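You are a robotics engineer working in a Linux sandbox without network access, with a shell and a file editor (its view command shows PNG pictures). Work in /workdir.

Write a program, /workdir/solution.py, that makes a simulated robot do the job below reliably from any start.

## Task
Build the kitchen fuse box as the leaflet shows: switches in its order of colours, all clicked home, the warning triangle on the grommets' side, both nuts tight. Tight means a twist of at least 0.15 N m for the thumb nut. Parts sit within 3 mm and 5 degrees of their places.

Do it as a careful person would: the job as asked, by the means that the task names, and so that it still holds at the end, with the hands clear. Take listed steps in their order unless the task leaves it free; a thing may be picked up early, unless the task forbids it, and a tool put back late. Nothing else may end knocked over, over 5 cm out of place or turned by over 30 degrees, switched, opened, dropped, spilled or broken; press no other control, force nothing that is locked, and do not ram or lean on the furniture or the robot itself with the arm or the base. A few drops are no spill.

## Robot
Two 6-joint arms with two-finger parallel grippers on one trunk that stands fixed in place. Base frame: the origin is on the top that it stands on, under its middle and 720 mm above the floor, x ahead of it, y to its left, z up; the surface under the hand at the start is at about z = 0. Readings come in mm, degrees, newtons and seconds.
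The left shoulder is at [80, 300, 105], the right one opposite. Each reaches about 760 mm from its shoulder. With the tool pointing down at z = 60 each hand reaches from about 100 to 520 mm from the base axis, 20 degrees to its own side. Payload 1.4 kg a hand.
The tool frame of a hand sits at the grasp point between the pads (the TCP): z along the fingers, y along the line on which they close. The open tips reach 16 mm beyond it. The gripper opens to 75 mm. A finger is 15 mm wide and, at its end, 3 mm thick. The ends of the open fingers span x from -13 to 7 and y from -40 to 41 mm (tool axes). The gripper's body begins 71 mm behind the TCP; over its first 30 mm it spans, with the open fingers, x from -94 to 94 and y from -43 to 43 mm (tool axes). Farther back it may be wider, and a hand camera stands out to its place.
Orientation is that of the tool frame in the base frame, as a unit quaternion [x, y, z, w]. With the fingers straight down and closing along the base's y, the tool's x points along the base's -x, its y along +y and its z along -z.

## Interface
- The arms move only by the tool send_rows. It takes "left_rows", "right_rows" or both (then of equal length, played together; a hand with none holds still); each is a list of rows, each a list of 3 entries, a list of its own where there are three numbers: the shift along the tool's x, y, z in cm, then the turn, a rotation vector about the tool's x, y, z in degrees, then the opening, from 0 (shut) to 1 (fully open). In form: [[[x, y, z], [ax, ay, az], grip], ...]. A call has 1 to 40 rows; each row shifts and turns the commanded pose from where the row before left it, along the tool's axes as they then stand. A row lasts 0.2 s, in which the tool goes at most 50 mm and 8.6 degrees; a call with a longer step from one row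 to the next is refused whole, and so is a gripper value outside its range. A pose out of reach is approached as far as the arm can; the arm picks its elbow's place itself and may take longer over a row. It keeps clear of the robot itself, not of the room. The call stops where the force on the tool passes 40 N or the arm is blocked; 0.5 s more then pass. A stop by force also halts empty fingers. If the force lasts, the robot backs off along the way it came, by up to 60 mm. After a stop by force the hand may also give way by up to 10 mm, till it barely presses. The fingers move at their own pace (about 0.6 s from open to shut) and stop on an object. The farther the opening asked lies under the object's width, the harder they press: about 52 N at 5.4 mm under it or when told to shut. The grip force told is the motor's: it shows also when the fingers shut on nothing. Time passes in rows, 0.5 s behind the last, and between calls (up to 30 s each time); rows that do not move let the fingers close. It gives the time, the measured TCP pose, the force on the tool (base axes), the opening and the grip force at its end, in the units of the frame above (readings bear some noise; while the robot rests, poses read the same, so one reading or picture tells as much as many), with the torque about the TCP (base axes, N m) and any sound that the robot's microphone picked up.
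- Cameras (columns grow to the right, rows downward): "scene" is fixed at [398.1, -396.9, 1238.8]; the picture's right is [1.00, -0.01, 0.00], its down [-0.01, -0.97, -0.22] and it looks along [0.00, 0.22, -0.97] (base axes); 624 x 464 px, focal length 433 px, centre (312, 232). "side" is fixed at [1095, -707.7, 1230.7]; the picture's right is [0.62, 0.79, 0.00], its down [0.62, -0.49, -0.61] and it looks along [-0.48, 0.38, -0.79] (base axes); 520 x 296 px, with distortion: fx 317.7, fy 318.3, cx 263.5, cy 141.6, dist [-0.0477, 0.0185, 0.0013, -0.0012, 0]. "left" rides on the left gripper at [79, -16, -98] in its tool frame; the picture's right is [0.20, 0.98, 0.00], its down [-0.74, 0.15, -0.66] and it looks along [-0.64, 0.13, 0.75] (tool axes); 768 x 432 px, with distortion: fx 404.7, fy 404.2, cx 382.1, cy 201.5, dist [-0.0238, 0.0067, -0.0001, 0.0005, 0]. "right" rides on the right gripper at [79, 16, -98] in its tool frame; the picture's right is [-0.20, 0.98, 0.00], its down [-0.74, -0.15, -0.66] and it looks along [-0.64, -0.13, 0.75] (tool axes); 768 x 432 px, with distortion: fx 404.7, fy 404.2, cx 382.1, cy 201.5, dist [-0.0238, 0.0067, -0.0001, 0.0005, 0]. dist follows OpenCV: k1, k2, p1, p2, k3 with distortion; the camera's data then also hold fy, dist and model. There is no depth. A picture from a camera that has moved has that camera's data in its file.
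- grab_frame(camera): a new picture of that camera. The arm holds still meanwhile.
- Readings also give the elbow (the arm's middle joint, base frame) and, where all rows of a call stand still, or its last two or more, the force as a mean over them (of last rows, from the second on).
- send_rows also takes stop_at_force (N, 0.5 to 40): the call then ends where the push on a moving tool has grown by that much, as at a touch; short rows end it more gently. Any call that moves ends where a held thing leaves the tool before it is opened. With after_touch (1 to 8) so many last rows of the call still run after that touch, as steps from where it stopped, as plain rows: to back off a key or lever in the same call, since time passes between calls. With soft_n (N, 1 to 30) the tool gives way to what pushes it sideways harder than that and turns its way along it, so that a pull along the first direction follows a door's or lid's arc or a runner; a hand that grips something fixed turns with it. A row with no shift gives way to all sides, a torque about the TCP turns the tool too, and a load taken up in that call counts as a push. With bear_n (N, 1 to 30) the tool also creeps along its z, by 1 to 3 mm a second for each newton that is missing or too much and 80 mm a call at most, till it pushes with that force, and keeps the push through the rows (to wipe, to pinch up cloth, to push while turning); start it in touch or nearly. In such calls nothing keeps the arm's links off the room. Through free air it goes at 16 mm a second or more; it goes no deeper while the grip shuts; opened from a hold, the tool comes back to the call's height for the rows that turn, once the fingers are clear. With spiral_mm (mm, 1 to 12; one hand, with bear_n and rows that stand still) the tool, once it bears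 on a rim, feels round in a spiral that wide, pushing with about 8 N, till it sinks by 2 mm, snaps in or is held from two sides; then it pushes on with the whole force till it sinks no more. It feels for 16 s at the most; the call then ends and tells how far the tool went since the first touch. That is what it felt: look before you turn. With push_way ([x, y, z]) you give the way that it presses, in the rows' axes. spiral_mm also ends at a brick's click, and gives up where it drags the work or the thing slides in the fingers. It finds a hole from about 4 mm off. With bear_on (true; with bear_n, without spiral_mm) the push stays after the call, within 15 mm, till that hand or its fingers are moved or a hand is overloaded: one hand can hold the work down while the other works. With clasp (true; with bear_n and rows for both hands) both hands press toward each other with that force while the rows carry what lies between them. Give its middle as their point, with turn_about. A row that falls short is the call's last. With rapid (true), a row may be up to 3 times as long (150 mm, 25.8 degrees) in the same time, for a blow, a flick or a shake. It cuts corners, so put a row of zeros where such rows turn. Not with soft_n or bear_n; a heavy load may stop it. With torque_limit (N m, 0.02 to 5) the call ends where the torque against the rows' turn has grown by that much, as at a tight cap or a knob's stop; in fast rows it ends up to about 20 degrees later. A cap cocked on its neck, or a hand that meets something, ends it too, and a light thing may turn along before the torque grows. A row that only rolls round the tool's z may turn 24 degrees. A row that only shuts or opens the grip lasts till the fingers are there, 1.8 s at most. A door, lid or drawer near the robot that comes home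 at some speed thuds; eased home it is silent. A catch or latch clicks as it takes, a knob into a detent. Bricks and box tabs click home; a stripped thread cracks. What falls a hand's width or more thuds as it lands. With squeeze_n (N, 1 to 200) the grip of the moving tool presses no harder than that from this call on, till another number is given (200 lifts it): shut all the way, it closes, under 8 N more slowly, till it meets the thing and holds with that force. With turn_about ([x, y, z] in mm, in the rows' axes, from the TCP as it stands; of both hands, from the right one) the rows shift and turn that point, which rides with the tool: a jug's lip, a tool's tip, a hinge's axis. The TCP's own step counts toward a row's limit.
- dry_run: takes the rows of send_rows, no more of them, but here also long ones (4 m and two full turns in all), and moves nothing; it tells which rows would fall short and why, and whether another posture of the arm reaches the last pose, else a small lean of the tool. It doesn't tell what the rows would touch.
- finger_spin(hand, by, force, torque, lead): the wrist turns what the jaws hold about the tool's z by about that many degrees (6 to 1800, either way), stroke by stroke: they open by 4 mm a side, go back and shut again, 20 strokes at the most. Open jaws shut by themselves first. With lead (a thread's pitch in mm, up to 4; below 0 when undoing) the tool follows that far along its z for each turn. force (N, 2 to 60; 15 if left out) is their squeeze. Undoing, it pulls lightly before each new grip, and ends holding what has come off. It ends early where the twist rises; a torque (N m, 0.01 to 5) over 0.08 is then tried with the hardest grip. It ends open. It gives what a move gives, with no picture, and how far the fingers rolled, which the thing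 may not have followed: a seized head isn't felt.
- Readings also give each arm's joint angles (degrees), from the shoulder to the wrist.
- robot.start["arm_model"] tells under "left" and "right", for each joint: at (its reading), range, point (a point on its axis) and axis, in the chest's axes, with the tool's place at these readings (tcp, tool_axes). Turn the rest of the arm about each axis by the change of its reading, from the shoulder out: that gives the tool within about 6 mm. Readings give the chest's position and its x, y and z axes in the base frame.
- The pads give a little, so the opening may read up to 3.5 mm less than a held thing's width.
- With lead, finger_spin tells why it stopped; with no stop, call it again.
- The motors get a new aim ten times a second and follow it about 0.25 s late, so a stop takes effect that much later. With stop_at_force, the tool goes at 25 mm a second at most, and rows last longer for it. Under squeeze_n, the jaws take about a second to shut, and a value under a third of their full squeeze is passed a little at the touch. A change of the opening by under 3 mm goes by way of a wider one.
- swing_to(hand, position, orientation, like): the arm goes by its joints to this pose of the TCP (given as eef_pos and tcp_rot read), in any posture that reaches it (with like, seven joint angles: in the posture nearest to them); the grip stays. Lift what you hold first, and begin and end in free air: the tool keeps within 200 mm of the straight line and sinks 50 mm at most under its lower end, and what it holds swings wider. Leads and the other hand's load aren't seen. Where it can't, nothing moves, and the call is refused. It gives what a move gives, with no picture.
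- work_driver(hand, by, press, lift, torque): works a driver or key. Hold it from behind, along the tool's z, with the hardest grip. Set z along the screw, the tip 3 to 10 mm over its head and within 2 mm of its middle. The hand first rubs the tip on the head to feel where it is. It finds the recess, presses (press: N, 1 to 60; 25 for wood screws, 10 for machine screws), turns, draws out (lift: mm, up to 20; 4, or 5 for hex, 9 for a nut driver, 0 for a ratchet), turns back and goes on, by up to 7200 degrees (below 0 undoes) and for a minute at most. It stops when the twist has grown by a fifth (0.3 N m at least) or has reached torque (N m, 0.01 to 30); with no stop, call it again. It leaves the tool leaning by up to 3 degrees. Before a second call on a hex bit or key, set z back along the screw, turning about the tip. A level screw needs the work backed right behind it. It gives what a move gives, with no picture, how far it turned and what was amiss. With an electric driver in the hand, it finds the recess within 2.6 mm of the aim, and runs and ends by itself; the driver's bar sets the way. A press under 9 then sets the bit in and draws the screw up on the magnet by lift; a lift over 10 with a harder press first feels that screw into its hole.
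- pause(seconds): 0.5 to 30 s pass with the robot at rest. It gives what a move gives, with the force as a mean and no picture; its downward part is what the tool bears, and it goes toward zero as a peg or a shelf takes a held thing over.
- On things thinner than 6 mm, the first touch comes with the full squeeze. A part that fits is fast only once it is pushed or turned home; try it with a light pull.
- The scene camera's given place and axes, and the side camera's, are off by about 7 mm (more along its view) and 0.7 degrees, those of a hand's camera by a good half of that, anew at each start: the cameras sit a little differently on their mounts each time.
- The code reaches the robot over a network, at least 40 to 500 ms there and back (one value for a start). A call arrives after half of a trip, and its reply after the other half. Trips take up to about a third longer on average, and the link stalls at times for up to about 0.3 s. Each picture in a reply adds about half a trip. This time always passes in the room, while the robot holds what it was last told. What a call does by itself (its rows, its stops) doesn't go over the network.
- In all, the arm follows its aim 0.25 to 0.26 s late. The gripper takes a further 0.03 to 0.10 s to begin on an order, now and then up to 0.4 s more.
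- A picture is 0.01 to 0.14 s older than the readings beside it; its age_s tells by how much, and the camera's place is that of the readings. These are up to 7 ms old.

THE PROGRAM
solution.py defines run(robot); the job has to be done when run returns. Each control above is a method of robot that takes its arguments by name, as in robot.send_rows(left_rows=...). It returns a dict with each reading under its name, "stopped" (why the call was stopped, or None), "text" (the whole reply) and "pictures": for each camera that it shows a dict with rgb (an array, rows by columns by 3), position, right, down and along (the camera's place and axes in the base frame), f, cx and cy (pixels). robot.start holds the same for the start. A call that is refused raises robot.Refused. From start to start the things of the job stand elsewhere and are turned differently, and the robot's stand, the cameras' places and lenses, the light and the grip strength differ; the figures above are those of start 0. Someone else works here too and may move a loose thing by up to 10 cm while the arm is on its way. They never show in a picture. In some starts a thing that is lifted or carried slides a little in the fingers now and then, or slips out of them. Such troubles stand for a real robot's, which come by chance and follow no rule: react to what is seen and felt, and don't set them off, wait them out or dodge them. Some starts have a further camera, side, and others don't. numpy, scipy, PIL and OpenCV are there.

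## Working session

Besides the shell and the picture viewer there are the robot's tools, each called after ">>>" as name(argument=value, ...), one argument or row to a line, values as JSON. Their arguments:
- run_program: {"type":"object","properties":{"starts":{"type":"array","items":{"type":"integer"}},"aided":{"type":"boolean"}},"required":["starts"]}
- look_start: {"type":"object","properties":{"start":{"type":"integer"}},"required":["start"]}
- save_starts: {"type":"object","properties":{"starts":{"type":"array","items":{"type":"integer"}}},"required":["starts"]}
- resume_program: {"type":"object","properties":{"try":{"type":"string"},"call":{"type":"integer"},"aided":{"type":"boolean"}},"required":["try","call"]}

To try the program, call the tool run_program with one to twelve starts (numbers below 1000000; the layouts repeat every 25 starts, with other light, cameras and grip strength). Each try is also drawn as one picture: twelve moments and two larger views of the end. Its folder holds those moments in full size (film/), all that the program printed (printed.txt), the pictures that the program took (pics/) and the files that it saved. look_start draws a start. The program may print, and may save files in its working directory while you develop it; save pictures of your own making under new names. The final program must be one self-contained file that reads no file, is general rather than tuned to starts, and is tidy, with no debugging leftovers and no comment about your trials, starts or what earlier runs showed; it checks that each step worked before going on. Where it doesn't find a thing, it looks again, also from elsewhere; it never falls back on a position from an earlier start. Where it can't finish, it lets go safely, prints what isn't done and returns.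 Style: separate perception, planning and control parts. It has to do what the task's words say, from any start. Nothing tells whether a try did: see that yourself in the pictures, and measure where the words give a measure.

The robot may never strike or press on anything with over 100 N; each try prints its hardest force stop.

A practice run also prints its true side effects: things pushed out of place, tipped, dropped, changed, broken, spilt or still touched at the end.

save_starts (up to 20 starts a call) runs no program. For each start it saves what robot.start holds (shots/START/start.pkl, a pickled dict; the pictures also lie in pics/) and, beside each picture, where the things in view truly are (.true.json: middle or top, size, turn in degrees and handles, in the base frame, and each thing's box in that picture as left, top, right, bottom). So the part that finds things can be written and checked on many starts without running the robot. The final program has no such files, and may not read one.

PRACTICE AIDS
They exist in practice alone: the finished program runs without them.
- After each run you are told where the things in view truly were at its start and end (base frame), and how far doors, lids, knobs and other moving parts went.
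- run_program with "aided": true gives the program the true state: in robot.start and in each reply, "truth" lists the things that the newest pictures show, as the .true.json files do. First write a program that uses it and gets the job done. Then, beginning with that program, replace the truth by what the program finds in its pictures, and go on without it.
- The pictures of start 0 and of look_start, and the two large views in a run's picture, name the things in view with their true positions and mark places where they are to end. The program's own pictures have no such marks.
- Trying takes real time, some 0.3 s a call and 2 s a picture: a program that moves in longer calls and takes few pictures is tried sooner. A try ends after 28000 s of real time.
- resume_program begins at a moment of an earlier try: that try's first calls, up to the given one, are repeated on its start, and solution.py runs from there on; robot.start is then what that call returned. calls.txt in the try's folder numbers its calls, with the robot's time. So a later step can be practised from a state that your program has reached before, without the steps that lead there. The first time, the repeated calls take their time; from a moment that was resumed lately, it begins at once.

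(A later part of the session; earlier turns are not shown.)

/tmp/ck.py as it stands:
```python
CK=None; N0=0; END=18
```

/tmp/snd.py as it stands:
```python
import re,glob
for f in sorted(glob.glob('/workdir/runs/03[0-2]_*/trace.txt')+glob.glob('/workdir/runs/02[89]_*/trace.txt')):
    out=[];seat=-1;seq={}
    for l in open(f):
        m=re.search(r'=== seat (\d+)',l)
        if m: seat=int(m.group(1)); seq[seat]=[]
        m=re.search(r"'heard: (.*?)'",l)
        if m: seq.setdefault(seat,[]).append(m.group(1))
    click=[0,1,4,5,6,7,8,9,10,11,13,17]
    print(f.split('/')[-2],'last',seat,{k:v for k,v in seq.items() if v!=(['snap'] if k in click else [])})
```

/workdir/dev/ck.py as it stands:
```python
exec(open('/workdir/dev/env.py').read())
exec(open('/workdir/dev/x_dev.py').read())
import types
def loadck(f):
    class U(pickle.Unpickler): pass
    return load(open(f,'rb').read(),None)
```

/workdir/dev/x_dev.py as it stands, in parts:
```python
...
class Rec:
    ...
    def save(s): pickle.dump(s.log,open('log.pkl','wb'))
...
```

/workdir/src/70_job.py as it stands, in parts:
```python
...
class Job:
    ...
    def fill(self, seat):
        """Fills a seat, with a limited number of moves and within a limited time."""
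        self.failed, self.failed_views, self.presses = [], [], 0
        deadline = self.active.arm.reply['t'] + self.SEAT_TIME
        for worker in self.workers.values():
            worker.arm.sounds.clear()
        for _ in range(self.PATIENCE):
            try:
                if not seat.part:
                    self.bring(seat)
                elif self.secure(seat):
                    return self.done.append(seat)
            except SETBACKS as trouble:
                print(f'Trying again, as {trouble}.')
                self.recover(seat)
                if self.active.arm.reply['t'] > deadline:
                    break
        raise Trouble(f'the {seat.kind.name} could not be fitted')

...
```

>>> run_program(
  starts=[30,53,25,27,29,31,36,32,34,39,42,46],
  aided=true,
)

```text
start 30: the program ran to its end; ended at 58 s after 32 calls; force stops 0; side effects: none; picture: runs/034_start30/film.png
truly, at the start (base frame, mm): busbar comb middle [136.0, -70.0, 15.0], turned -2.0 degrees; cable grommet middle [155.0, -316.0, 10.0], turned -93.0 degrees; cable grommet middle [103.0, -417.0, 10.0], turned 88.0 degrees; fuse box cover middle [466.0, -519.0, 34.0], turned -162.0 degrees; red main switch middle [343.0, 282.0, 41.0], turned 95.0 degrees; surge protector base middle [162.0, 189.0, 29.0], turned -118.0 degrees; black leakage switch middle [449.0, 231.0, 41.0], turned -74.0 degrees; purple hob breaker middle [292.0, 103.0, 41.0], turned -81.0 degrees; blue oven breaker middle [251.0, -9.0, 41.0], turned -88.0 degrees; yellow socket breaker middle [327.0, 215.0, 41.0], turned -107.0 degrees; orange fridge breaker middle [371.0, 22.0, 41.0], turned -89.0 degrees; green light breaker middle [329.0, 59.0, 41.0], turned -91.0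 degrees; surge cartridge middle [92.0, -2.0, 12.0], turned 81.0 degrees; blue neutral bar middle [394.0, 129.0, 12.0], turned -58.0 degrees; green earth bar middle [124.0, -148.0, 12.0], turned 107.0 degrees; clear window middle [222.0, -457.0, 9.0], turned -71.0 degrees
truly, at the end (base frame, mm): busbar comb middle [136.0, -70.0, 15.0], turned -2.0 degrees; cable grommet middle [155.0, -316.0, 10.0], turned -93.0 degrees; cable grommet middle [103.0, -417.0, 10.0], turned 88.0 degrees; fuse box cover middle [466.0, -519.0, 34.0], turned -162.0 degrees; red main switch middle [343.0, 282.0, 41.0], turned 95.0 degrees; surge protector base middle [162.0, 189.0, 29.0], turned -118.0 degrees; black leakage switch middle [449.0, 231.0, 41.0], turned -74.0 degrees; purple hob breaker middle [292.0, 103.0, 41.0], turned -81.0 degrees; blue oven breaker middle [251.0, -9.0, 41.0], turned -88.0 degrees; yellow socket breaker middle [327.0, 215.0, 41.0], turned -107.0 degrees; orange fridge breaker middle [371.0, 22.0, 41.0], turned -89.0 degrees; green light breaker middle [329.0, 59.0, 41.0], turned -91.0 degrees; surge cartridge middle [92.0, -2.0, 12.0], turned 81.0 degrees; blue neutral bar middle [394.0, 129.0, 12.0], turned -58.0 degrees; green earth bar middle [124.0, -148.0, 12.0], turned 107.0 degrees; clear window middle [222.0, -457.0, 9.0], turned -71.0 degrees
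done 0 retries 0|Not done: blue neutral bar, green earth bar, cable grommet, cable grommet, red main switch, surge protector base, black leakage switch, purple breaker, blue bre|[32 t=58] wall 82 robot 77|

start 53: the program ran to its end; ended at 2145 s after 965 calls; force stops 0; side effects: none; picture: runs/034_start53/film.png
truly, at the start (base frame, mm): busbar comb middle [74.0, 550.0, 5.0], turned -123.0 degrees; cable grommet middle [108.0, 46.0, 10.0], turned 159.0 degrees; cable grommet middle [145.0, 181.0, 10.0], turned 84.0 degrees; fuse box cover middle [589.0, -121.0, 34.0], turned 133.0 degrees; red main switch middle [470.0, 641.0, 41.0], turned 31.0 degrees; surge protector base middle [186.0, 388.0, 29.0], turned 96.0 degrees; black leakage switch middle [559.0, 661.0, 41.0], turned 157.0 degrees; purple hob breaker middle [359.0, 504.0, 41.0], turned -103.0 degrees; blue oven breaker middle [370.0, 411.0, 41.0], turned -89.0 degrees; yellow socket breaker middle [339.0, 601.0, 41.0], turned -122.0 degrees; orange fridge breaker middle [408.0, 456.0, 41.0], turned -89.0 degrees; green light breaker middle [477.0, 556.0, 41.0], turned -104.0 degrees; surge cartridge middle [434.0, 359.0, 12.0], turned 19.0 degrees; blue neutral bar middle [360.0, 695.0, 12.0], turned -173.0 degrees; green earth bar middle [158.0, 301.0, 12.0], turned -166.0 degrees; clear window middle [360.0, -214.0, 9.0], turned -124.0 degrees
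truly, at the end (base frame, mm): busbar comb middle [296.0, 183.0, 72.0], turned 90.0 degrees; cable grommet middle [246.0, 275.0, 26.0], turned 90.0 degrees; cable grommet middle [246.0, 220.0, 26.0], turned 90.0 degrees; fuse box cover middle [329.0, 221.0, 71.0], turned -90.0 degrees; red main switch middle [330.0, 292.0, 59.0], turned -90.0 degrees; surge protector base middle [330.0, 265.0, 48.0], turned -90.0 degrees; black leakage switch middle [330.0, 238.0, 59.0], turned -90.0 degrees; purple hob breaker middle [330.0, 211.0, 59.0], turned -90.0 degrees; blue oven breaker middle [330.0, 193.0, 59.0], turned -90.0 degrees; yellow socket breaker middle [330.0, 175.0, 59.0], turned -90.0 degrees; orange fridge breaker middle [330.0, 157.0, 59.0], turned -90.0 degrees; green light breaker middle [330.0, 139.0, 59.0], turned -90.0 degrees; surge cartridge middle [330.0, 265.0, 81.0], turned -90.0 degrees; blue neutral bar middle [394.0, 245.0, 28.0], turned 90.0 degrees; green earth bar middle [394.0, 165.0, 28.0], turned 90.0 degrees; clear window middle [329.0, 221.0, 110.0], turned -90.0 degrees
done 18 retries 5|The fuse box is built.|[965 t=2145] wall 2680 robot 2444|

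start 25: the program ran to its end; ended at 2514 s after 1091 calls; force stops 0; side effects: none; picture: runs/034_start25/film.png
truly, at the start (base frame, mm): busbar comb middle [97.0, 127.0, 5.0], turned -54.0 degrees; cable grommet middle [178.0, -248.0, 10.0], turned 167.0 degrees; cable grommet middle [187.0, -358.0, 10.0], turned -32.0 degrees; fuse box cover middle [623.0, -469.0, 34.0], turned -174.0 degrees; red main switch middle [589.0, 159.0, 41.0], turned 19.0 degrees; surge protector base middle [449.0, 232.0, 29.0], turned 143.0 degrees; black leakage switch middle [173.0, 314.0, 41.0], turned 157.0 degrees; purple hob breaker middle [355.0, 99.0, 41.0], turned -87.0 degrees; blue oven breaker middle [298.0, -12.0, 41.0], turned -87.0 degrees; yellow socket breaker middle [361.0, 213.0, 41.0], turned -119.0 degrees; orange fridge breaker middle [349.0, 48.0, 41.0], turned -86.0 degrees; green light breaker middle [397.0, 149.0, 41.0], turned -86.0 degrees; surge cartridge middle [237.0, 179.0, 12.0], turned 174.0 degrees; blue neutral bar middle [305.0, -387.0, 12.0], turned -61.0 degrees; green earth bar middle [526.0, 287.0, 12.0], turned -115.0 degrees; clear window middle [388.0, -568.0, 9.0], turned -18.0 degrees
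truly, at the end (base frame, mm): busbar comb middle [295.0, -216.0, 72.0], turned 90.0 degrees; cable grommet middle [247.0, -180.0, 26.0], turned -90.0 degrees; cable grommet middle [246.0, -125.0, 26.0], turned -90.0 degrees; fuse box cover middle [331.0, -179.0, 71.0], turned -90.0 degrees; red main switch middle [330.0, -108.0, 59.0], turned -90.0 degrees; surge protector base middle [330.0, -135.0, 48.0], turned -90.0 degrees; black leakage switch middle [330.0, -162.0, 59.0], turned -90.0 degrees; purple hob breaker middle [330.0, -189.0, 59.0], turned -90.0 degrees; blue oven breaker middle [330.0, -207.0, 59.0], turned -90.0 degrees; yellow socket breaker middle [330.0, -225.0, 59.0], turned -90.0 degrees; orange fridge breaker middle [330.0, -243.0, 59.0], turned -90.0 degrees; green light breaker middle [330.0, -261.0, 59.0], turned -90.0 degrees; surge cartridge middle [330.0, -136.0, 80.0], turned 90.0 degrees; blue neutral bar middle [394.0, -155.0, 28.0], turned -90.0 degrees; green earth bar middle [394.0, -235.0, 28.0], turned 90.0 degrees; clear window middle [331.0, -179.0, 110.0], turned 90.0 degrees
done 18 retries 1|The fuse box is built.|[1091 t=2514] wall 2945 robot 2730|

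start 27: the program ran to its end; ended at 2569 s after 1117 calls; force stops 0; side effects: none; picture: runs/034_start27/film.png
truly, at the start (base frame, mm): busbar comb middle [138.0, 115.0, 5.0], turned -64.0 degrees; cable grommet middle [201.0, -469.0, 10.0], turned -74.0 degrees; cable grommet middle [194.0, -260.0, 10.0], turned -14.0 degrees; fuse box cover middle [551.0, -513.0, 34.0], turned -59.0 degrees; red main switch middle [439.0, 301.0, 41.0], turned -28.0 degrees; surge protector base middle [544.0, 182.0, 29.0], turned -9.0 degrees; black leakage switch middle [157.0, 224.0, 41.0], turned -56.0 degrees; purple hob breaker middle [251.0, 13.0, 41.0], turned -89.0 degrees; blue oven breaker middle [298.0, -39.0, 41.0], turned -92.0 degrees; yellow socket breaker middle [260.0, 182.0, 41.0], turned -79.0 degrees; orange fridge breaker middle [411.0, 22.0, 41.0], turned -85.0 degrees; green light breaker middle [386.0, 134.0, 41.0], turned -114.0 degrees; surge cartridge middle [335.0, 344.0, 12.0], turned -91.0 degrees; blue neutral bar middle [285.0, 250.0, 12.0], turned 84.0 degrees; green earth bar middle [155.0, -186.0, 12.0], turned 170.0 degrees; clear window middle [329.0, -467.0, 9.0], turned -85.0 degrees
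truly, at the end (base frame, mm): busbar comb middle [295.0, -216.0, 72.0], turned 90.0 degrees; cable grommet middle [247.0, -125.0, 26.0], turned 90.0 degrees; cable grommet middle [247.0, -180.0, 26.0], turned -90.0 degrees; fuse box cover middle [330.0, -181.0, 71.0], turned -90.0 degrees; red main switch middle [330.0, -108.0, 59.0], turned -89.0 degrees; surge protector base middle [330.0, -135.0, 48.0], turned -90.0 degrees; black leakage switch middle [330.0, -162.0, 59.0], turned -90.0 degrees; purple hob breaker middle [330.0, -189.0, 59.0], turned -90.0 degrees; blue oven breaker middle [330.0, -207.0, 59.0], turned -90.0 degrees; yellow socket breaker middle [330.0, -225.0, 59.0], turned -90.0 degrees; orange fridge breaker middle [330.0, -243.0, 59.0], turned -90.0 degrees; green light breaker middle [330.0, -261.0, 59.0], turned -90.0 degrees; surge cartridge middle [330.0, -135.0, 80.0], turned 90.0 degrees; blue neutral bar middle [394.0, -155.0, 28.0], turned -90.0 degrees; green earth bar middle [394.0, -235.0, 28.0], turned -90.0 degrees; clear window middle [330.0, -181.0, 110.0], turned -90.0 degrees
done 18 retries 4|The fuse box is built.|[1117 t=2569] wall 3014 robot 2788|

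start 29: the program ran to its end; ended at 2285 s after 1130 calls; force stops 0; side effects: none; picture: runs/034_start29/film.png
truly, at the start (base frame, mm): busbar comb middle [312.0, 408.0, 5.0], turned 12.0 degrees; cable grommet middle [191.0, 19.0, 10.0], turned 7.0 degrees; cable grommet middle [144.0, -446.0, 10.0], turned -127.0 degrees; fuse box cover middle [494.0, -400.0, 34.0], turned 12.0 degrees; red main switch middle [480.0, 245.0, 41.0], turned -111.0 degrees; surge protector base middle [469.0, 339.0, 29.0], turned -121.0 degrees; black leakage switch middle [536.0, 420.0, 41.0], turned 113.0 degrees; purple hob breaker middle [372.0, 195.0, 41.0], turned -78.0 degrees; blue oven breaker middle [382.0, 87.0, 41.0], turned -85.0 degrees; yellow socket breaker middle [265.0, 297.0, 41.0], turned -73.0 degrees; orange fridge breaker middle [377.0, 144.0, 41.0], turned -93.0 degrees; green light breaker middle [368.0, 285.0, 41.0], turned -109.0 degrees; surge cartridge middle [133.0, 175.0, 12.0], turned -29.0 degrees; blue neutral bar middle [139.0, -164.0, 12.0], turned -135.0 degrees; green earth bar middle [242.0, 83.0, 12.0], turned 3.0 degrees; clear window middle [268.0, -454.0, 9.0], turned 99.0 degrees
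truly, at the end (base frame, mm): busbar comb middle [294.0, -116.0, 72.0], turned 90.0 degrees; cable grommet middle [247.0, -25.0, 26.0], turned -90.0 degrees; cable grommet middle [247.0, -80.0, 26.0], turned 90.0 degrees; fuse box cover middle [331.0, -79.0, 71.0], turned -90.0 degrees; red main switch middle [330.0, -8.0, 59.0], turned -90.0 degrees; surge protector base middle [330.0, -35.0, 48.0], turned -90.0 degrees; black leakage switch middle [330.0, -62.0, 59.0], turned -90.0 degrees; purple hob breaker middle [330.0, -89.0, 59.0], turned -90.0 degrees; blue oven breaker middle [330.0, -107.0, 59.0], turned -90.0 degrees; yellow socket breaker middle [330.0, -125.0, 59.0], turned -90.0 degrees; orange fridge breaker middle [330.0, -143.0, 59.0], turned -90.0 degrees; green light breaker middle [330.0, -161.0, 59.0], turned -90.0 degrees; surge cartridge middle [330.0, -34.0, 80.0], turned -90.0 degrees; green earth bar middle [394.0, -135.0, 28.0], turned -90.0 degrees; clear window middle [331.0, -79.0, 110.0], turned -90.0 degrees; thumb nut middle [394.0, 5.0, 97.0], turned -103.0 degrees
done 18 retries 5|The fuse box is built.|[1130 t=2285] wall 2847 robot 2604|

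start 31: the program ran to its end; ended at 2104 s after 1020 calls; force stops 0; side effects: none; picture: runs/034_start31/film.png
truly, at the start (base frame, mm): busbar comb middle [143.0, 134.0, 5.0], turned 12.0 degrees; cable grommet middle [271.0, -355.0, 10.0], turned 107.0 degrees; cable grommet middle [178.0, -350.0, 10.0], turned -164.0 degrees; fuse box cover middle [533.0, -470.0, 34.0], turned 92.0 degrees; red main switch middle [440.0, 124.0, 41.0], turned 2.0 degrees; surge protector base middle [239.0, 232.0, 29.0], turned -167.0 degrees; black leakage switch middle [554.0, 243.0, 41.0], turned -57.0 degrees; purple hob breaker middle [338.0, 147.0, 41.0], turned -93.0 degrees; blue oven breaker middle [377.0, 47.0, 41.0], turned -86.0 degrees; yellow socket breaker middle [422.0, 255.0, 41.0], turned -102.0 degrees; orange fridge breaker middle [346.0, 104.0, 41.0], turned -90.0 degrees; green light breaker middle [335.0, 199.0, 41.0], turned -106.0 degrees; surge cartridge middle [514.0, 331.0, 12.0], turned -6.0 degrees; blue neutral bar middle [84.0, 44.0, 12.0], turned -12.0 degrees; green earth bar middle [164.0, 13.0, 12.0], turned 118.0 degrees; clear window middle [331.0, -382.0, 9.0], turned -89.0 degrees
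truly, at the end (base frame, mm): busbar comb middle [295.0, -165.0, 72.0], turned 90.0 degrees; cable grommet middle [247.0, -75.0, 26.0], turned -90.0 degrees; cable grommet middle [246.0, -130.0, 26.0], turned -90.0 degrees; fuse box cover middle [331.0, -131.0, 71.0], turned -90.0 degrees; red main switch middle [330.0, -58.0, 59.0], turned -90.0 degrees; surge protector base middle [330.0, -85.0, 48.0], turned -90.0 degrees; black leakage switch middle [330.0, -112.0, 59.0], turned -90.0 degrees; purple hob breaker middle [330.0, -139.0, 59.0], turned -90.0 degrees; blue oven breaker middle [330.0, -157.0, 59.0], turned -90.0 degrees; yellow socket breaker middle [330.0, -175.0, 59.0], turned -90.0 degrees; orange fridge breaker middle [330.0, -193.0, 59.0], turned -90.0 degrees; green light breaker middle [330.0, -211.0, 59.0], turned -90.0 degrees; surge cartridge middle [330.0, -85.0, 80.0], turned -90.0 degrees; blue neutral bar middle [394.0, -105.0, 28.0], turned -89.0 degrees; green earth bar middle [394.0, -185.0, 28.0], turned -90.0 degrees; clear window middle [331.0, -131.0, 110.0], turned 90.0 degrees
done 18 retries 0|The fuse box is built.|[1020 t=2104] wall 2644 robot 2432|

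start 36: the program ran to its end; ended at 2353 s after 962 calls; force stops 0; side effects: none; picture: runs/034_start36/film.png
truly, at the start (base frame, mm): busbar comb middle [185.0, 105.0, 5.0], turned -102.0 degrees; cable grommet middle [220.0, -253.0, 10.0], turned -112.0 degrees; cable grommet middle [76.0, -82.0, 10.0], turned -120.0 degrees; fuse box cover middle [542.0, -226.0, 34.0], turned 40.0 degrees; red main switch middle [655.0, 561.0, 41.0], turned -109.0 degrees; surge protector base middle [467.0, 588.0, 29.0], turned -49.0 degrees; black leakage switch middle [483.0, 486.0, 41.0], turned 49.0 degrees; purple hob breaker middle [343.0, 403.0, 41.0], turned -104.0 degrees; blue oven breaker middle [358.0, 279.0, 41.0], turned -78.0 degrees; yellow socket breaker middle [307.0, 496.0, 41.0], turned -73.0 degrees; orange fridge breaker middle [384.0, 339.0, 41.0], turned -108.0 degrees; green light breaker middle [364.0, 445.0, 41.0], turned -90.0 degrees; surge cartridge middle [163.0, 548.0, 12.0], turned 49.0 degrees; blue neutral bar middle [209.0, 277.0, 12.0], turned 107.0 degrees; green earth bar middle [372.0, 574.0, 12.0], turned 28.0 degrees; clear window middle [288.0, -106.0, 9.0], turned 10.0 degrees
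truly, at the end (base frame, mm): busbar comb middle [295.0, 84.0, 72.0], turned 90.0 degrees; cable grommet middle [246.0, 175.0, 26.0], turned -90.0 degrees; cable grommet middle [246.0, 120.0, 26.0], turned -90.0 degrees; fuse box cover middle [331.0, 120.0, 71.0], turned -90.0 degrees; red main switch middle [330.0, 192.0, 59.0], turned -90.0 degrees; surge protector base middle [330.0, 165.0, 48.0], turned -90.0 degrees; black leakage switch middle [330.0, 138.0, 59.0], turned -90.0 degrees; purple hob breaker middle [330.0, 111.0, 59.0], turned -90.0 degrees; blue oven breaker middle [330.0, 93.0, 59.0], turned -90.0 degrees; yellow socket breaker middle [330.0, 75.0, 59.0], turned -90.0 degrees; orange fridge breaker middle [330.0, 57.0, 59.0], turned -90.0 degrees; green light breaker middle [330.0, 39.0, 59.0], turned -90.0 degrees; surge cartridge middle [330.0, 165.0, 81.0], turned -91.0 degrees; blue neutral bar middle [394.0, 145.0, 28.0], turned 90.0 degrees; green earth bar middle [394.0, 65.0, 28.0], turned -90.0 degrees; clear window middle [331.0, 120.0, 110.0], turned -90.0 degrees
done 18 retries 0|The fuse box is built.|[962 t=2353] wall 2776 robot 2551|

start 32: the program ran to its end; ended at 2343 s after 1066 calls; force stops 0; side effects: none; picture: runs/034_start32/film.png
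truly, at the start (base frame, mm): busbar comb middle [189.0, -218.0, 5.0], turned -95.0 degrees; cable grommet middle [270.0, -503.0, 10.0], turned -137.0 degrees; cable grommet middle [178.0, -315.0, 10.0], turned 45.0 degrees; fuse box cover middle [617.0, -499.0, 34.0], turned -12.0 degrees; red main switch middle [490.0, 275.0, 41.0], turned -58.0 degrees; surge protector base middle [136.0, 74.0, 29.0], turned 123.0 degrees; black leakage switch middle [371.0, 288.0, 41.0], turned 103.0 degrees; purple hob breaker middle [261.0, 6.0, 41.0], turned -97.0 degrees; blue oven breaker middle [377.0, -3.0, 41.0], turned -73.0 degrees; yellow socket breaker middle [323.0, 232.0, 41.0], turned -87.0 degrees; orange fridge breaker middle [364.0, 89.0, 41.0], turned -118.0 degrees; green light breaker middle [369.0, 185.0, 41.0], turned -83.0 degrees; surge cartridge middle [118.0, -75.0, 12.0], turned -97.0 degrees; blue neutral bar middle [223.0, 318.0, 12.0], turned 44.0 degrees; green earth bar middle [231.0, 117.0, 12.0], turned -109.0 degrees; clear window middle [395.0, -463.0, 9.0], turned -110.0 degrees
truly, at the end (base frame, mm): busbar comb middle [296.0, -215.0, 72.0], turned 90.0 degrees; cable grommet middle [246.0, -125.0, 26.0], turned -90.0 degrees; cable grommet middle [246.0, -180.0, 26.0], turned 90.0 degrees; fuse box cover middle [330.0, -179.0, 71.0], turned -90.0 degrees; red main switch middle [330.0, -108.0, 59.0], turned -90.0 degrees; surge protector base middle [330.0, -135.0, 48.0], turned -90.0 degrees; black leakage switch middle [330.0, -162.0, 59.0], turned -90.0 degrees; purple hob breaker middle [330.0, -189.0, 59.0], turned -90.0 degrees; blue oven breaker middle [330.0, -207.0, 59.0], turned -90.0 degrees; yellow socket breaker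 middle [330.0, -225.0, 59.0], turned -90.0 degrees; orange fridge breaker middle [330.0, -243.0, 59.0], turned -90.0 degrees; green light breaker middle [330.0, -261.0, 59.0], turned -90.0 degrees; surge cartridge middle [330.0, -135.0, 80.0], turned -89.0 degrees; blue neutral bar middle [394.0, -155.0, 28.0], turned -90.0 degrees; green earth bar middle [394.0, -235.0, 28.0], turned -90.0 degrees; clear window middle [330.0, -179.0, 110.0], turned 90.0 degrees
done 18 retries 1|The fuse box is built.|[1066 t=2343] wall 2815 robot 2588|

start 34: the program ran to its end; ended at 2414 s after 1063 calls; force stops 0; side effects: none; picture: runs/034_start34/film.png
truly, at the start (base frame, mm): busbar comb middle [139.0, 145.0, 5.0], turned 79.0 degrees; cable grommet middle [151.0, -64.0, 10.0], turned -111.0 degrees; cable grommet middle [151.0, -371.0, 10.0], turned -106.0 degrees; fuse box cover middle [473.0, -473.0, 34.0], turned -93.0 degrees; red main switch middle [591.0, 331.0, 41.0], turned 67.0 degrees; surge protector base middle [552.0, 228.0, 29.0], turned -6.0 degrees; black leakage switch middle [330.0, 322.0, 41.0], turned 50.0 degrees; purple hob breaker middle [393.0, 95.0, 41.0], turned -101.0 degrees; blue oven breaker middle [340.0, -24.0, 41.0], turned -89.0 degrees; yellow socket breaker middle [359.0, 216.0, 41.0], turned -86.0 degrees; orange fridge breaker middle [375.0, 30.0, 41.0], turned -102.0 degrees; green light breaker middle [340.0, 168.0, 41.0], turned -107.0 degrees; surge cartridge middle [212.0, 54.0, 12.0], turned 24.0 degrees; blue neutral bar middle [192.0, -202.0, 12.0], turned -78.0 degrees; green earth bar middle [442.0, 152.0, 12.0], turned -140.0 degrees; clear window middle [321.0, -422.0, 9.0], turned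 -96.0 degrees
truly, at the end (base frame, mm): busbar comb middle [295.0, -216.0, 72.0], turned 90.0 degrees; cable grommet middle [247.0, -125.0, 26.0], turned -90.0 degrees; cable grommet middle [247.0, -180.0, 26.0], turned -90.0 degrees; fuse box cover middle [331.0, -181.0, 71.0], turned -90.0 degrees; red main switch middle [330.0, -108.0, 59.0], turned -90.0 degrees; surge protector base middle [330.0, -135.0, 48.0], turned -90.0 degrees; black leakage switch middle [330.0, -162.0, 59.0], turned -90.0 degrees; purple hob breaker middle [330.0, -189.0, 59.0], turned -90.0 degrees; blue oven breaker middle [330.0, -207.0, 59.0], turned -90.0 degrees; yellow socket breaker middle [330.0, -225.0, 59.0], turned -90.0 degrees; orange fridge breaker middle [330.0, -243.0, 59.0], turned -90.0 degrees; green light breaker middle [330.0, -261.0, 59.0], turned -90.0 degrees; surge cartridge middle [330.0, -135.0, 80.0], turned 90.0 degrees; blue neutral bar middle [394.0, -155.0, 28.0], turned 90.0 degrees; green earth bar middle [394.0, -235.0, 28.0], turned 90.0 degrees; clear window middle [331.0, -181.0, 110.0], turned 90.0 degrees
done 18 retries 10|The fuse box is built.|[1063 t=2414] wall 2961 robot 2681|

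start 39: the program ran to its end; ended at 2402 s after 1097 calls; force stops 0; side effects: none; picture: runs/034_start39/film.png
truly, at the start (base frame, mm): busbar comb middle [46.0, 464.0, 5.0], turned 21.0 degrees; cable grommet middle [130.0, 185.0, 10.0], turned -75.0 degrees; cable grommet middle [362.0, 67.0, 10.0], turned 85.0 degrees; fuse box cover middle [491.0, -135.0, 34.0], turned 81.0 degrees; red main switch middle [254.0, 694.0, 41.0], turned -145.0 degrees; surge protector base middle [357.0, 662.0, 29.0], turned 116.0 degrees; black leakage switch middle [484.0, 586.0, 41.0], turned 14.0 degrees; purple hob breaker middle [357.0, 486.0, 41.0], turned -89.0 degrees; blue oven breaker middle [362.0, 394.0, 41.0], turned -117.0 degrees; yellow socket breaker middle [375.0, 588.0, 41.0], turned -99.0 degrees; orange fridge breaker middle [345.0, 445.0, 41.0], turned -90.0 degrees; green light breaker middle [399.0, 521.0, 41.0], turned -91.0 degrees; surge cartridge middle [203.0, 513.0, 12.0], turned 3.0 degrees; blue neutral bar middle [155.0, 313.0, 12.0], turned 104.0 degrees; green earth bar middle [275.0, 396.0, 12.0], turned 16.0 degrees; clear window middle [333.0, -88.0, 9.0], turned -88.0 degrees
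truly, at the end (base frame, mm): busbar comb middle [295.0, 184.0, 72.0], turned 90.0 degrees; cable grommet middle [246.0, 220.0, 26.0], turned 90.0 degrees; cable grommet middle [246.0, 275.0, 26.0], turned -90.0 degrees; fuse box cover middle [331.0, 219.0, 71.0], turned -90.0 degrees; red main switch middle [330.0, 292.0, 59.0], turned -90.0 degrees; surge protector base middle [330.0, 265.0, 48.0], turned -90.0 degrees; black leakage switch middle [330.0, 238.0, 59.0], turned -90.0 degrees; purple hob breaker middle [330.0, 211.0, 59.0], turned -90.0 degrees; blue oven breaker middle [330.0, 193.0, 59.0], turned -90.0 degrees; yellow socket breaker middle [330.0, 175.0, 59.0], turned -90.0 degrees; orange fridge breaker middle [330.0, 157.0, 59.0], turned -90.0 degrees; green light breaker middle [330.0, 139.0, 59.0], turned -90.0 degrees; surge cartridge middle [330.0, 265.0, 80.0], turned -91.0 degrees; blue neutral bar middle [394.0, 245.0, 28.0], turned -90.0 degrees; green earth bar middle [394.0, 165.0, 28.0], turned -90.0 degrees; clear window middle [331.0, 219.0, 110.0], turned -90.0 degrees
done 18 retries 4|The fuse box is built.|[1097 t=2402] wall 2855 robot 2568|

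start 42: the program ran to its end; ended at 2138 s after 1024 calls; force stops 0; side effects: none; picture: runs/034_start42/film.png
truly, at the start (base frame, mm): busbar comb middle [157.0, 191.0, 5.0], turned -115.0 degrees; cable grommet middle [143.0, 15.0, 10.0], turned -38.0 degrees; cable grommet middle [189.0, -417.0, 10.0], turned 12.0 degrees; fuse box cover middle [513.0, -364.0, 34.0], turned 68.0 degrees; red main switch middle [536.0, 451.0, 41.0], turned 115.0 degrees; surge protector base middle [534.0, 356.0, 29.0], turned 4.0 degrees; black leakage switch middle [333.0, 530.0, 41.0], turned 103.0 degrees; purple hob breaker middle [248.0, 225.0, 41.0], turned -125.0 degrees; blue oven breaker middle [401.0, 181.0, 41.0], turned -77.0 degrees; yellow socket breaker middle [416.0, 431.0, 41.0], turned -107.0 degrees; orange fridge breaker middle [371.0, 262.0, 41.0], turned -89.0 degrees; green light breaker middle [462.0, 340.0, 41.0], turned -62.0 degrees; surge cartridge middle [361.0, 341.0, 12.0], turned 22.0 degrees; blue neutral bar middle [198.0, -104.0, 12.0], turned 145.0 degrees; green earth bar middle [145.0, 84.0, 12.0], turned -97.0 degrees; clear window middle [211.0, -256.0, 9.0], turned -78.0 degrees
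truly, at the end (base frame, mm): busbar comb middle [295.0, -16.0, 72.0], turned 90.0 degrees; cable grommet middle [246.0, 20.0, 26.0], turned 90.0 degrees; cable grommet middle [246.0, 75.0, 26.0], turned 90.0 degrees; fuse box cover middle [330.0, 19.0, 71.0], turned -90.0 degrees; red main switch middle [330.0, 92.0, 59.0], turned -90.0 degrees; surge protector base middle [330.0, 65.0, 48.0], turned -90.0 degrees; black leakage switch middle [330.0, 38.0, 59.0], turned -90.0 degrees; purple hob breaker middle [330.0, 11.0, 59.0], turned -90.0 degrees; blue oven breaker middle [330.0, -7.0, 59.0], turned -90.0 degrees; yellow socket breaker middle [330.0, -25.0, 59.0], turned -90.0 degrees; orange fridge breaker middle [330.0, -43.0, 59.0], turned -90.0 degrees; green light breaker middle [330.0, -61.0, 59.0], turned -90.0 degrees; surge cartridge middle [330.0, 65.0, 80.0], turned -90.0 degrees; blue neutral bar middle [394.0, 45.0, 28.0], turned 90.0 degrees; green earth bar middle [394.0, -35.0, 28.0], turned -90.0 degrees; clear window middle [330.0, 19.0, 110.0], turned 90.0 degrees
done 18 retries 0|The fuse box is built.|[1024 t=2138] wall 2697 robot 2471|

start 46: the program ran to its end; ended at 2709 s after 1244 calls; force stops 0; side effects: none; picture: runs/034_start46/film.png
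truly, at the start (base frame, mm): busbar comb middle [65.0, 134.0, 5.0], turned -58.0 degrees; cable grommet middle [107.0, -34.0, 10.0], turned 26.0 degrees; cable grommet middle [141.0, -130.0, 10.0], turned 125.0 degrees; fuse box cover middle [556.0, -220.0, 34.0], turned -117.0 degrees; red main switch middle [392.0, 559.0, 41.0], turned -64.0 degrees; surge protector base middle [257.0, 538.0, 29.0], turned -19.0 degrees; black leakage switch middle [590.0, 489.0, 41.0], turned 124.0 degrees; purple hob breaker middle [353.0, 402.0, 41.0], turned -94.0 degrees; blue oven breaker middle [303.0, 293.0, 41.0], turned -70.0 degrees; yellow socket breaker middle [349.0, 484.0, 41.0], turned -89.0 degrees; orange fridge breaker middle [349.0, 351.0, 41.0], turned -96.0 degrees; green light breaker middle [364.0, 445.0, 41.0], turned -90.0 degrees; surge cartridge middle [189.0, 554.0, 12.0], turned 130.0 degrees; blue neutral bar middle [153.0, 379.0, 12.0], turned 151.0 degrees; green earth bar middle [176.0, 136.0, 12.0], turned -138.0 degrees; clear window middle [312.0, -125.0, 9.0], turned 113.0 degrees
truly, at the end (base frame, mm): busbar comb middle [295.0, 86.0, 72.0], turned 90.0 degrees; cable grommet middle [246.0, 175.0, 26.0], turned -90.0 degrees; cable grommet middle [246.0, 120.0, 26.0], turned 90.0 degrees; fuse box cover middle [331.0, 121.0, 71.0], turned -90.0 degrees; red main switch middle [330.0, 192.0, 59.0], turned -90.0 degrees; surge protector base middle [330.0, 165.0, 48.0], turned -90.0 degrees; black leakage switch middle [330.0, 138.0, 59.0], turned -90.0 degrees; purple hob breaker middle [330.0, 111.0, 59.0], turned -90.0 degrees; blue oven breaker middle [330.0, 93.0, 59.0], turned -90.0 degrees; yellow socket breaker middle [330.0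, 75.0, 59.0], turned -90.0 degrees; orange fridge breaker middle [330.0, 57.0, 59.0], turned -90.0 degrees; green light breaker middle [330.0, 39.0, 59.0], turned -90.0 degrees; surge cartridge middle [330.0, 166.0, 80.0], turned -90.0 degrees; blue neutral bar middle [394.0, 145.0, 28.0], turned 90.0 degrees; green earth bar middle [394.0, 65.0, 28.0], turned 90.0 degrees; clear window middle [312.0, -125.0, 9.0], turned 113.0 degrees
done 17 retries 16|Not done: clear window.|[1244 t=2709] wall 3332 robot 3014|
```

```bash
cd /workdir; cut -c1-170 runs/034_start30/trace.txt; grep -n "Trying" runs/034_*/trace.txt | sed 's/runs.034_start//; s/.trace.txt//; s/Trying again, as//' | cut -c1-120; sed -i 's/03\[0-2\]_/034_/; s/02\[89\]_/zzz/' /tmp/snd.py; python3 /tmp/snd.py
```

```text
Traceback (most recent call last):
  File "solution.py", line 3250, in run
    if not CK: D['quiet']=1; job.prepare(); D['quiet']=0; report(job)
                             ~~~~~~~~~~~^^
  File "solution.py", line 2975, in prepare
    self.worker(hand).calibrate()
    ~~~~~~~~~~~~~~~~~~~~~~~~~~~^^
  File "solution.py", line 3202, in g
    r=f(s,*a,**k)
  File "solution.py", line 2621, in calibrate
    raise Trouble(f'the {self.hand.side} hand does not see the box')
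<run_path>.Trouble: the left hand does not see the box
Stopped, as the left hand does not see the box.
Not done: blue neutral bar, green earth bar, cable grommet, cable grommet, red main switch, surge protector base, black leakage switch, purple breaker, blue breaker, yell
[32 t=58] wall 82 robot 77
25:364: the surge cartridge is not seen where it was.
27:196: there is no free path.
27:391: the fuse box cover is not seen where it was.
27:397: the fuse box cover is not seen where it was.
27:415: something is in the way of the fuse box cover.
29:131: the cable grommet is not seen where it was.
29:176: there is no free path.
29:188: stopped in row 28 (left hand): the held thing left the tool; the commanded pose is now the measured one.
29:227: the black leakage switch is not seen where it was.
29:236: the black leakage switch is not seen where it was.
32:221: there is no free path.
34:394: the thumb nut is not seen where it was.
34:416: the thumb nut is not seen where it was.
34:506: the thumb nut is not seen where it was.
34:507: there is no way to take the thumb nut.
34:512: there is no way to take the thumb nut.
34:517: there is no way to take the thumb nut.
34:522: there is no way to take the thumb nut.
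34:527: there is no way to take the thumb nut.
34:544: there is no way to take the thumb nut.
34:549: there is no way to take the thumb nut.
39:98: the blue neutral bar is not seen where it was.
39:200: stopped in row 10 (left hand): the held thing left the tool; the commanded pose is now the measured one.
39:227: there is no free path.
39:347: the green breaker is not seen where it was.
46:265: stopped in row 9 (left hand): the held thing left the tool; the commanded pose is now the measured one.
46:410: the busbar comb does not go in.
46:645: there is no way to take the clear window.
46:650: there is no way to take the clear window.
46:655: there is no way to take the clear window.
46:660: there is no way to take the clear window.
46:665: there is no way to take the clear window.
46:670: there is no way to take the clear window.
46:675: there is no way to take the clear window.
46:680: there is no way to take the clear window.
46:685: there is no way to take the clear window.
46:690: there is no way to take the clear window.
46:695: there is no way to take the clear window.
46:700: there is no way to take the clear window.
46:705: there is no way to take the clear window.
46:710: there is no way to take the clear window.
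53:194: the fingers missed the black leakage switch.
53:200: the fingers missed the black leakage switch.
53:203: there is no room for the fingers at the black leakage switch.
53:207: the black leakage switch is not seen where it was.
53:531: the clear window is not seen where it was.
034_start25 last 17 {}
034_start27 last 17 {}
034_start29 last 17 {}
034_start30 last -1 {}
034_start31 last 17 {}
034_start32 last 17 {1: ['pop', 'snap']}
034_start34 last 17 {}
034_start36 last 17 {}
034_start39 last 17 {}
034_start42 last 17 {}
034_start46 last 17 {1: ['snap', 'pop', 'snap'], 17: []}
034_start53 last 17 {}
```

```bash
cd /workdir; ls runs/034_start30/pics | head -30; cat dev/pr.py | head -60; cat dev/mont.py; python3 - <<'E'
import glob
from PIL import Image
fs=sorted(glob.glob('/workdir/runs/034_start30/pics/*.png'))
fs=[f for f in fs if not f.split('/')[-1].startswith('000')][:4]
W=Image.new('RGB',(1536,900))
for i,f in enumerate(fs): W.paste(Image.open(f),((i%2)*768,(i//2)*466))
W.save('/workdir/view/s30.png'); print(fs)
E
```

```text
000_left.json
000_left.png
000_right.json
000_right.png
000_scene.json
000_scene.png
000_side.json
000_side.png
009_scene.json
009_scene.png
010_side.json
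010_side.png
015_left.json
015_left.png
019_left.json
019_left.png
023_left.json
023_left.png
027_left.json
027_left.png
031_left.json
031_left.png
034_left.json
034_left.png
038_left.json
038_left.png
"""pr.py RUN.. : perception-only replay of a survey run"""
exec(open('/workdir/dev/ck.py').read())
class Log:
    Refused=Exception
    def __init__(s,d):
        s.log=pickle.load(open(d+'/log.pkl','rb')); s.start=s.log[0][2]; s.n=0; s.t=0; s.wall=0; s.seen=list(s.start.get('truth') or [])
        pics=sorted((f for f in glob.glob(d+'/pics/*.png') if not f.split('/')[-1].startswith('000')),key=lambda f:int(f.split('/')[-1].split('_')[0]))
        s.pics=dict(zip([i for i,l in enumerate(s.log) if l[0]=='grab_frame'],pics))
        for l in s.log[1:]:
            for t in (l[2].get('truth') or []) if l[0]=='grab_frame' else []:
                if not any(u['name']==t['name'] and (t['name'] not in('thumb nut','cable grommet') or np.linalg.norm(np.subtract(u['centre'],t['centre']))<15) for u in s.seen): s.seen.append(t)
    def swing_to(s,**k): return s.start
    def grab_frame(s,camera):
        assert camera in s.pics[s.n]
        return {'pictures':{camera:dict(s.start['pictures'][camera],rgb=cv2.imread(s.pics[s.n])[:,:,::-1])}}
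def views(d):
    """yields (job, view) for each survey view"""
    r=Log(d); job=Job(r); D.update(r=r,job=job,t0=time.time(),quiet=1); w=job.world; scenes=0
    for i,(m,a,o,_) in enumerate(r.log):
        r.n=i
        if i==0 or o=='refused': continue
        if m!='grab_frame':
            side=a.get('hand') or ('left' if 'left_rows' in a else 'right'); job.workers[w.hands[side=='right']].arm.read(o); continue
        c=a['camera']
        if c=='scene':
            scenes+=1; v=w.view(c)
            if scenes==1:
                p=find_box(v,v.arms+w.fixtures); w.box=Piece(w.belief,base_shape(),p,on_table(p,30,5)); w.refine(v,w.box)
            elif scenes==2: w.refine(v,w.box); w.scenery=find_stands(v,w.box.pose,v.arms+w.things())
            if scenes>1: yield job,v
            continue
        v=w.look(w.hands[c=='right'])
        if scenes<2:
            g=find_box(v,w.screens(w.box),w.box.pose)
            if g is not None: w.refine(v,w.box,g)
        else:
            w.refine(v,w.box); v.file=r.pics[i]; yield job,v
if __name__=='__main__':
    install()
    for d in sys.argv[1:]:
        k=0; W=[]; last=int(glob.glob(d+'/ck_0_*')[0][:-4].split('_')[-1])
        for job,v in views(d):
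            if hasattr(v,'file'):
                t0=time.time(); k+=1; Review(job.world,v,W); print(k,v.file[-14:],f'{time.time()-t0:.1f}s')
                if not job.world.unsure(job.kinds) or D['r'].n>=last-1: break
            W.append(v)
        report(job); print('missing',[k.name for k in job.world.missing(job.world.kinds)])
import sys,pickle,numpy as np,cv2
def mont(ims,cols):
    h=max(i.shape[0] for i in ims); w=max(i.shape[1] for i in ims)
    rows=(len(ims)+cols-1)//cols
    out=np.zeros((rows*h,cols*w,3),np.uint8)
    for k,i in enumerate(ims):
        r,c=divmod(k,cols); out[r*h:r*h+i.shape[0],c*w:c*w+i.shape[1]]=i
    return out
['/workdir/runs/034_start30/pics/009_scene.png', '/workdir/runs/034_start30/pics/010_side.png', '/workdir/runs/034_start30/pics/015_left.png', '/workdir/runs/034_start30/pics/019_left.png']
```

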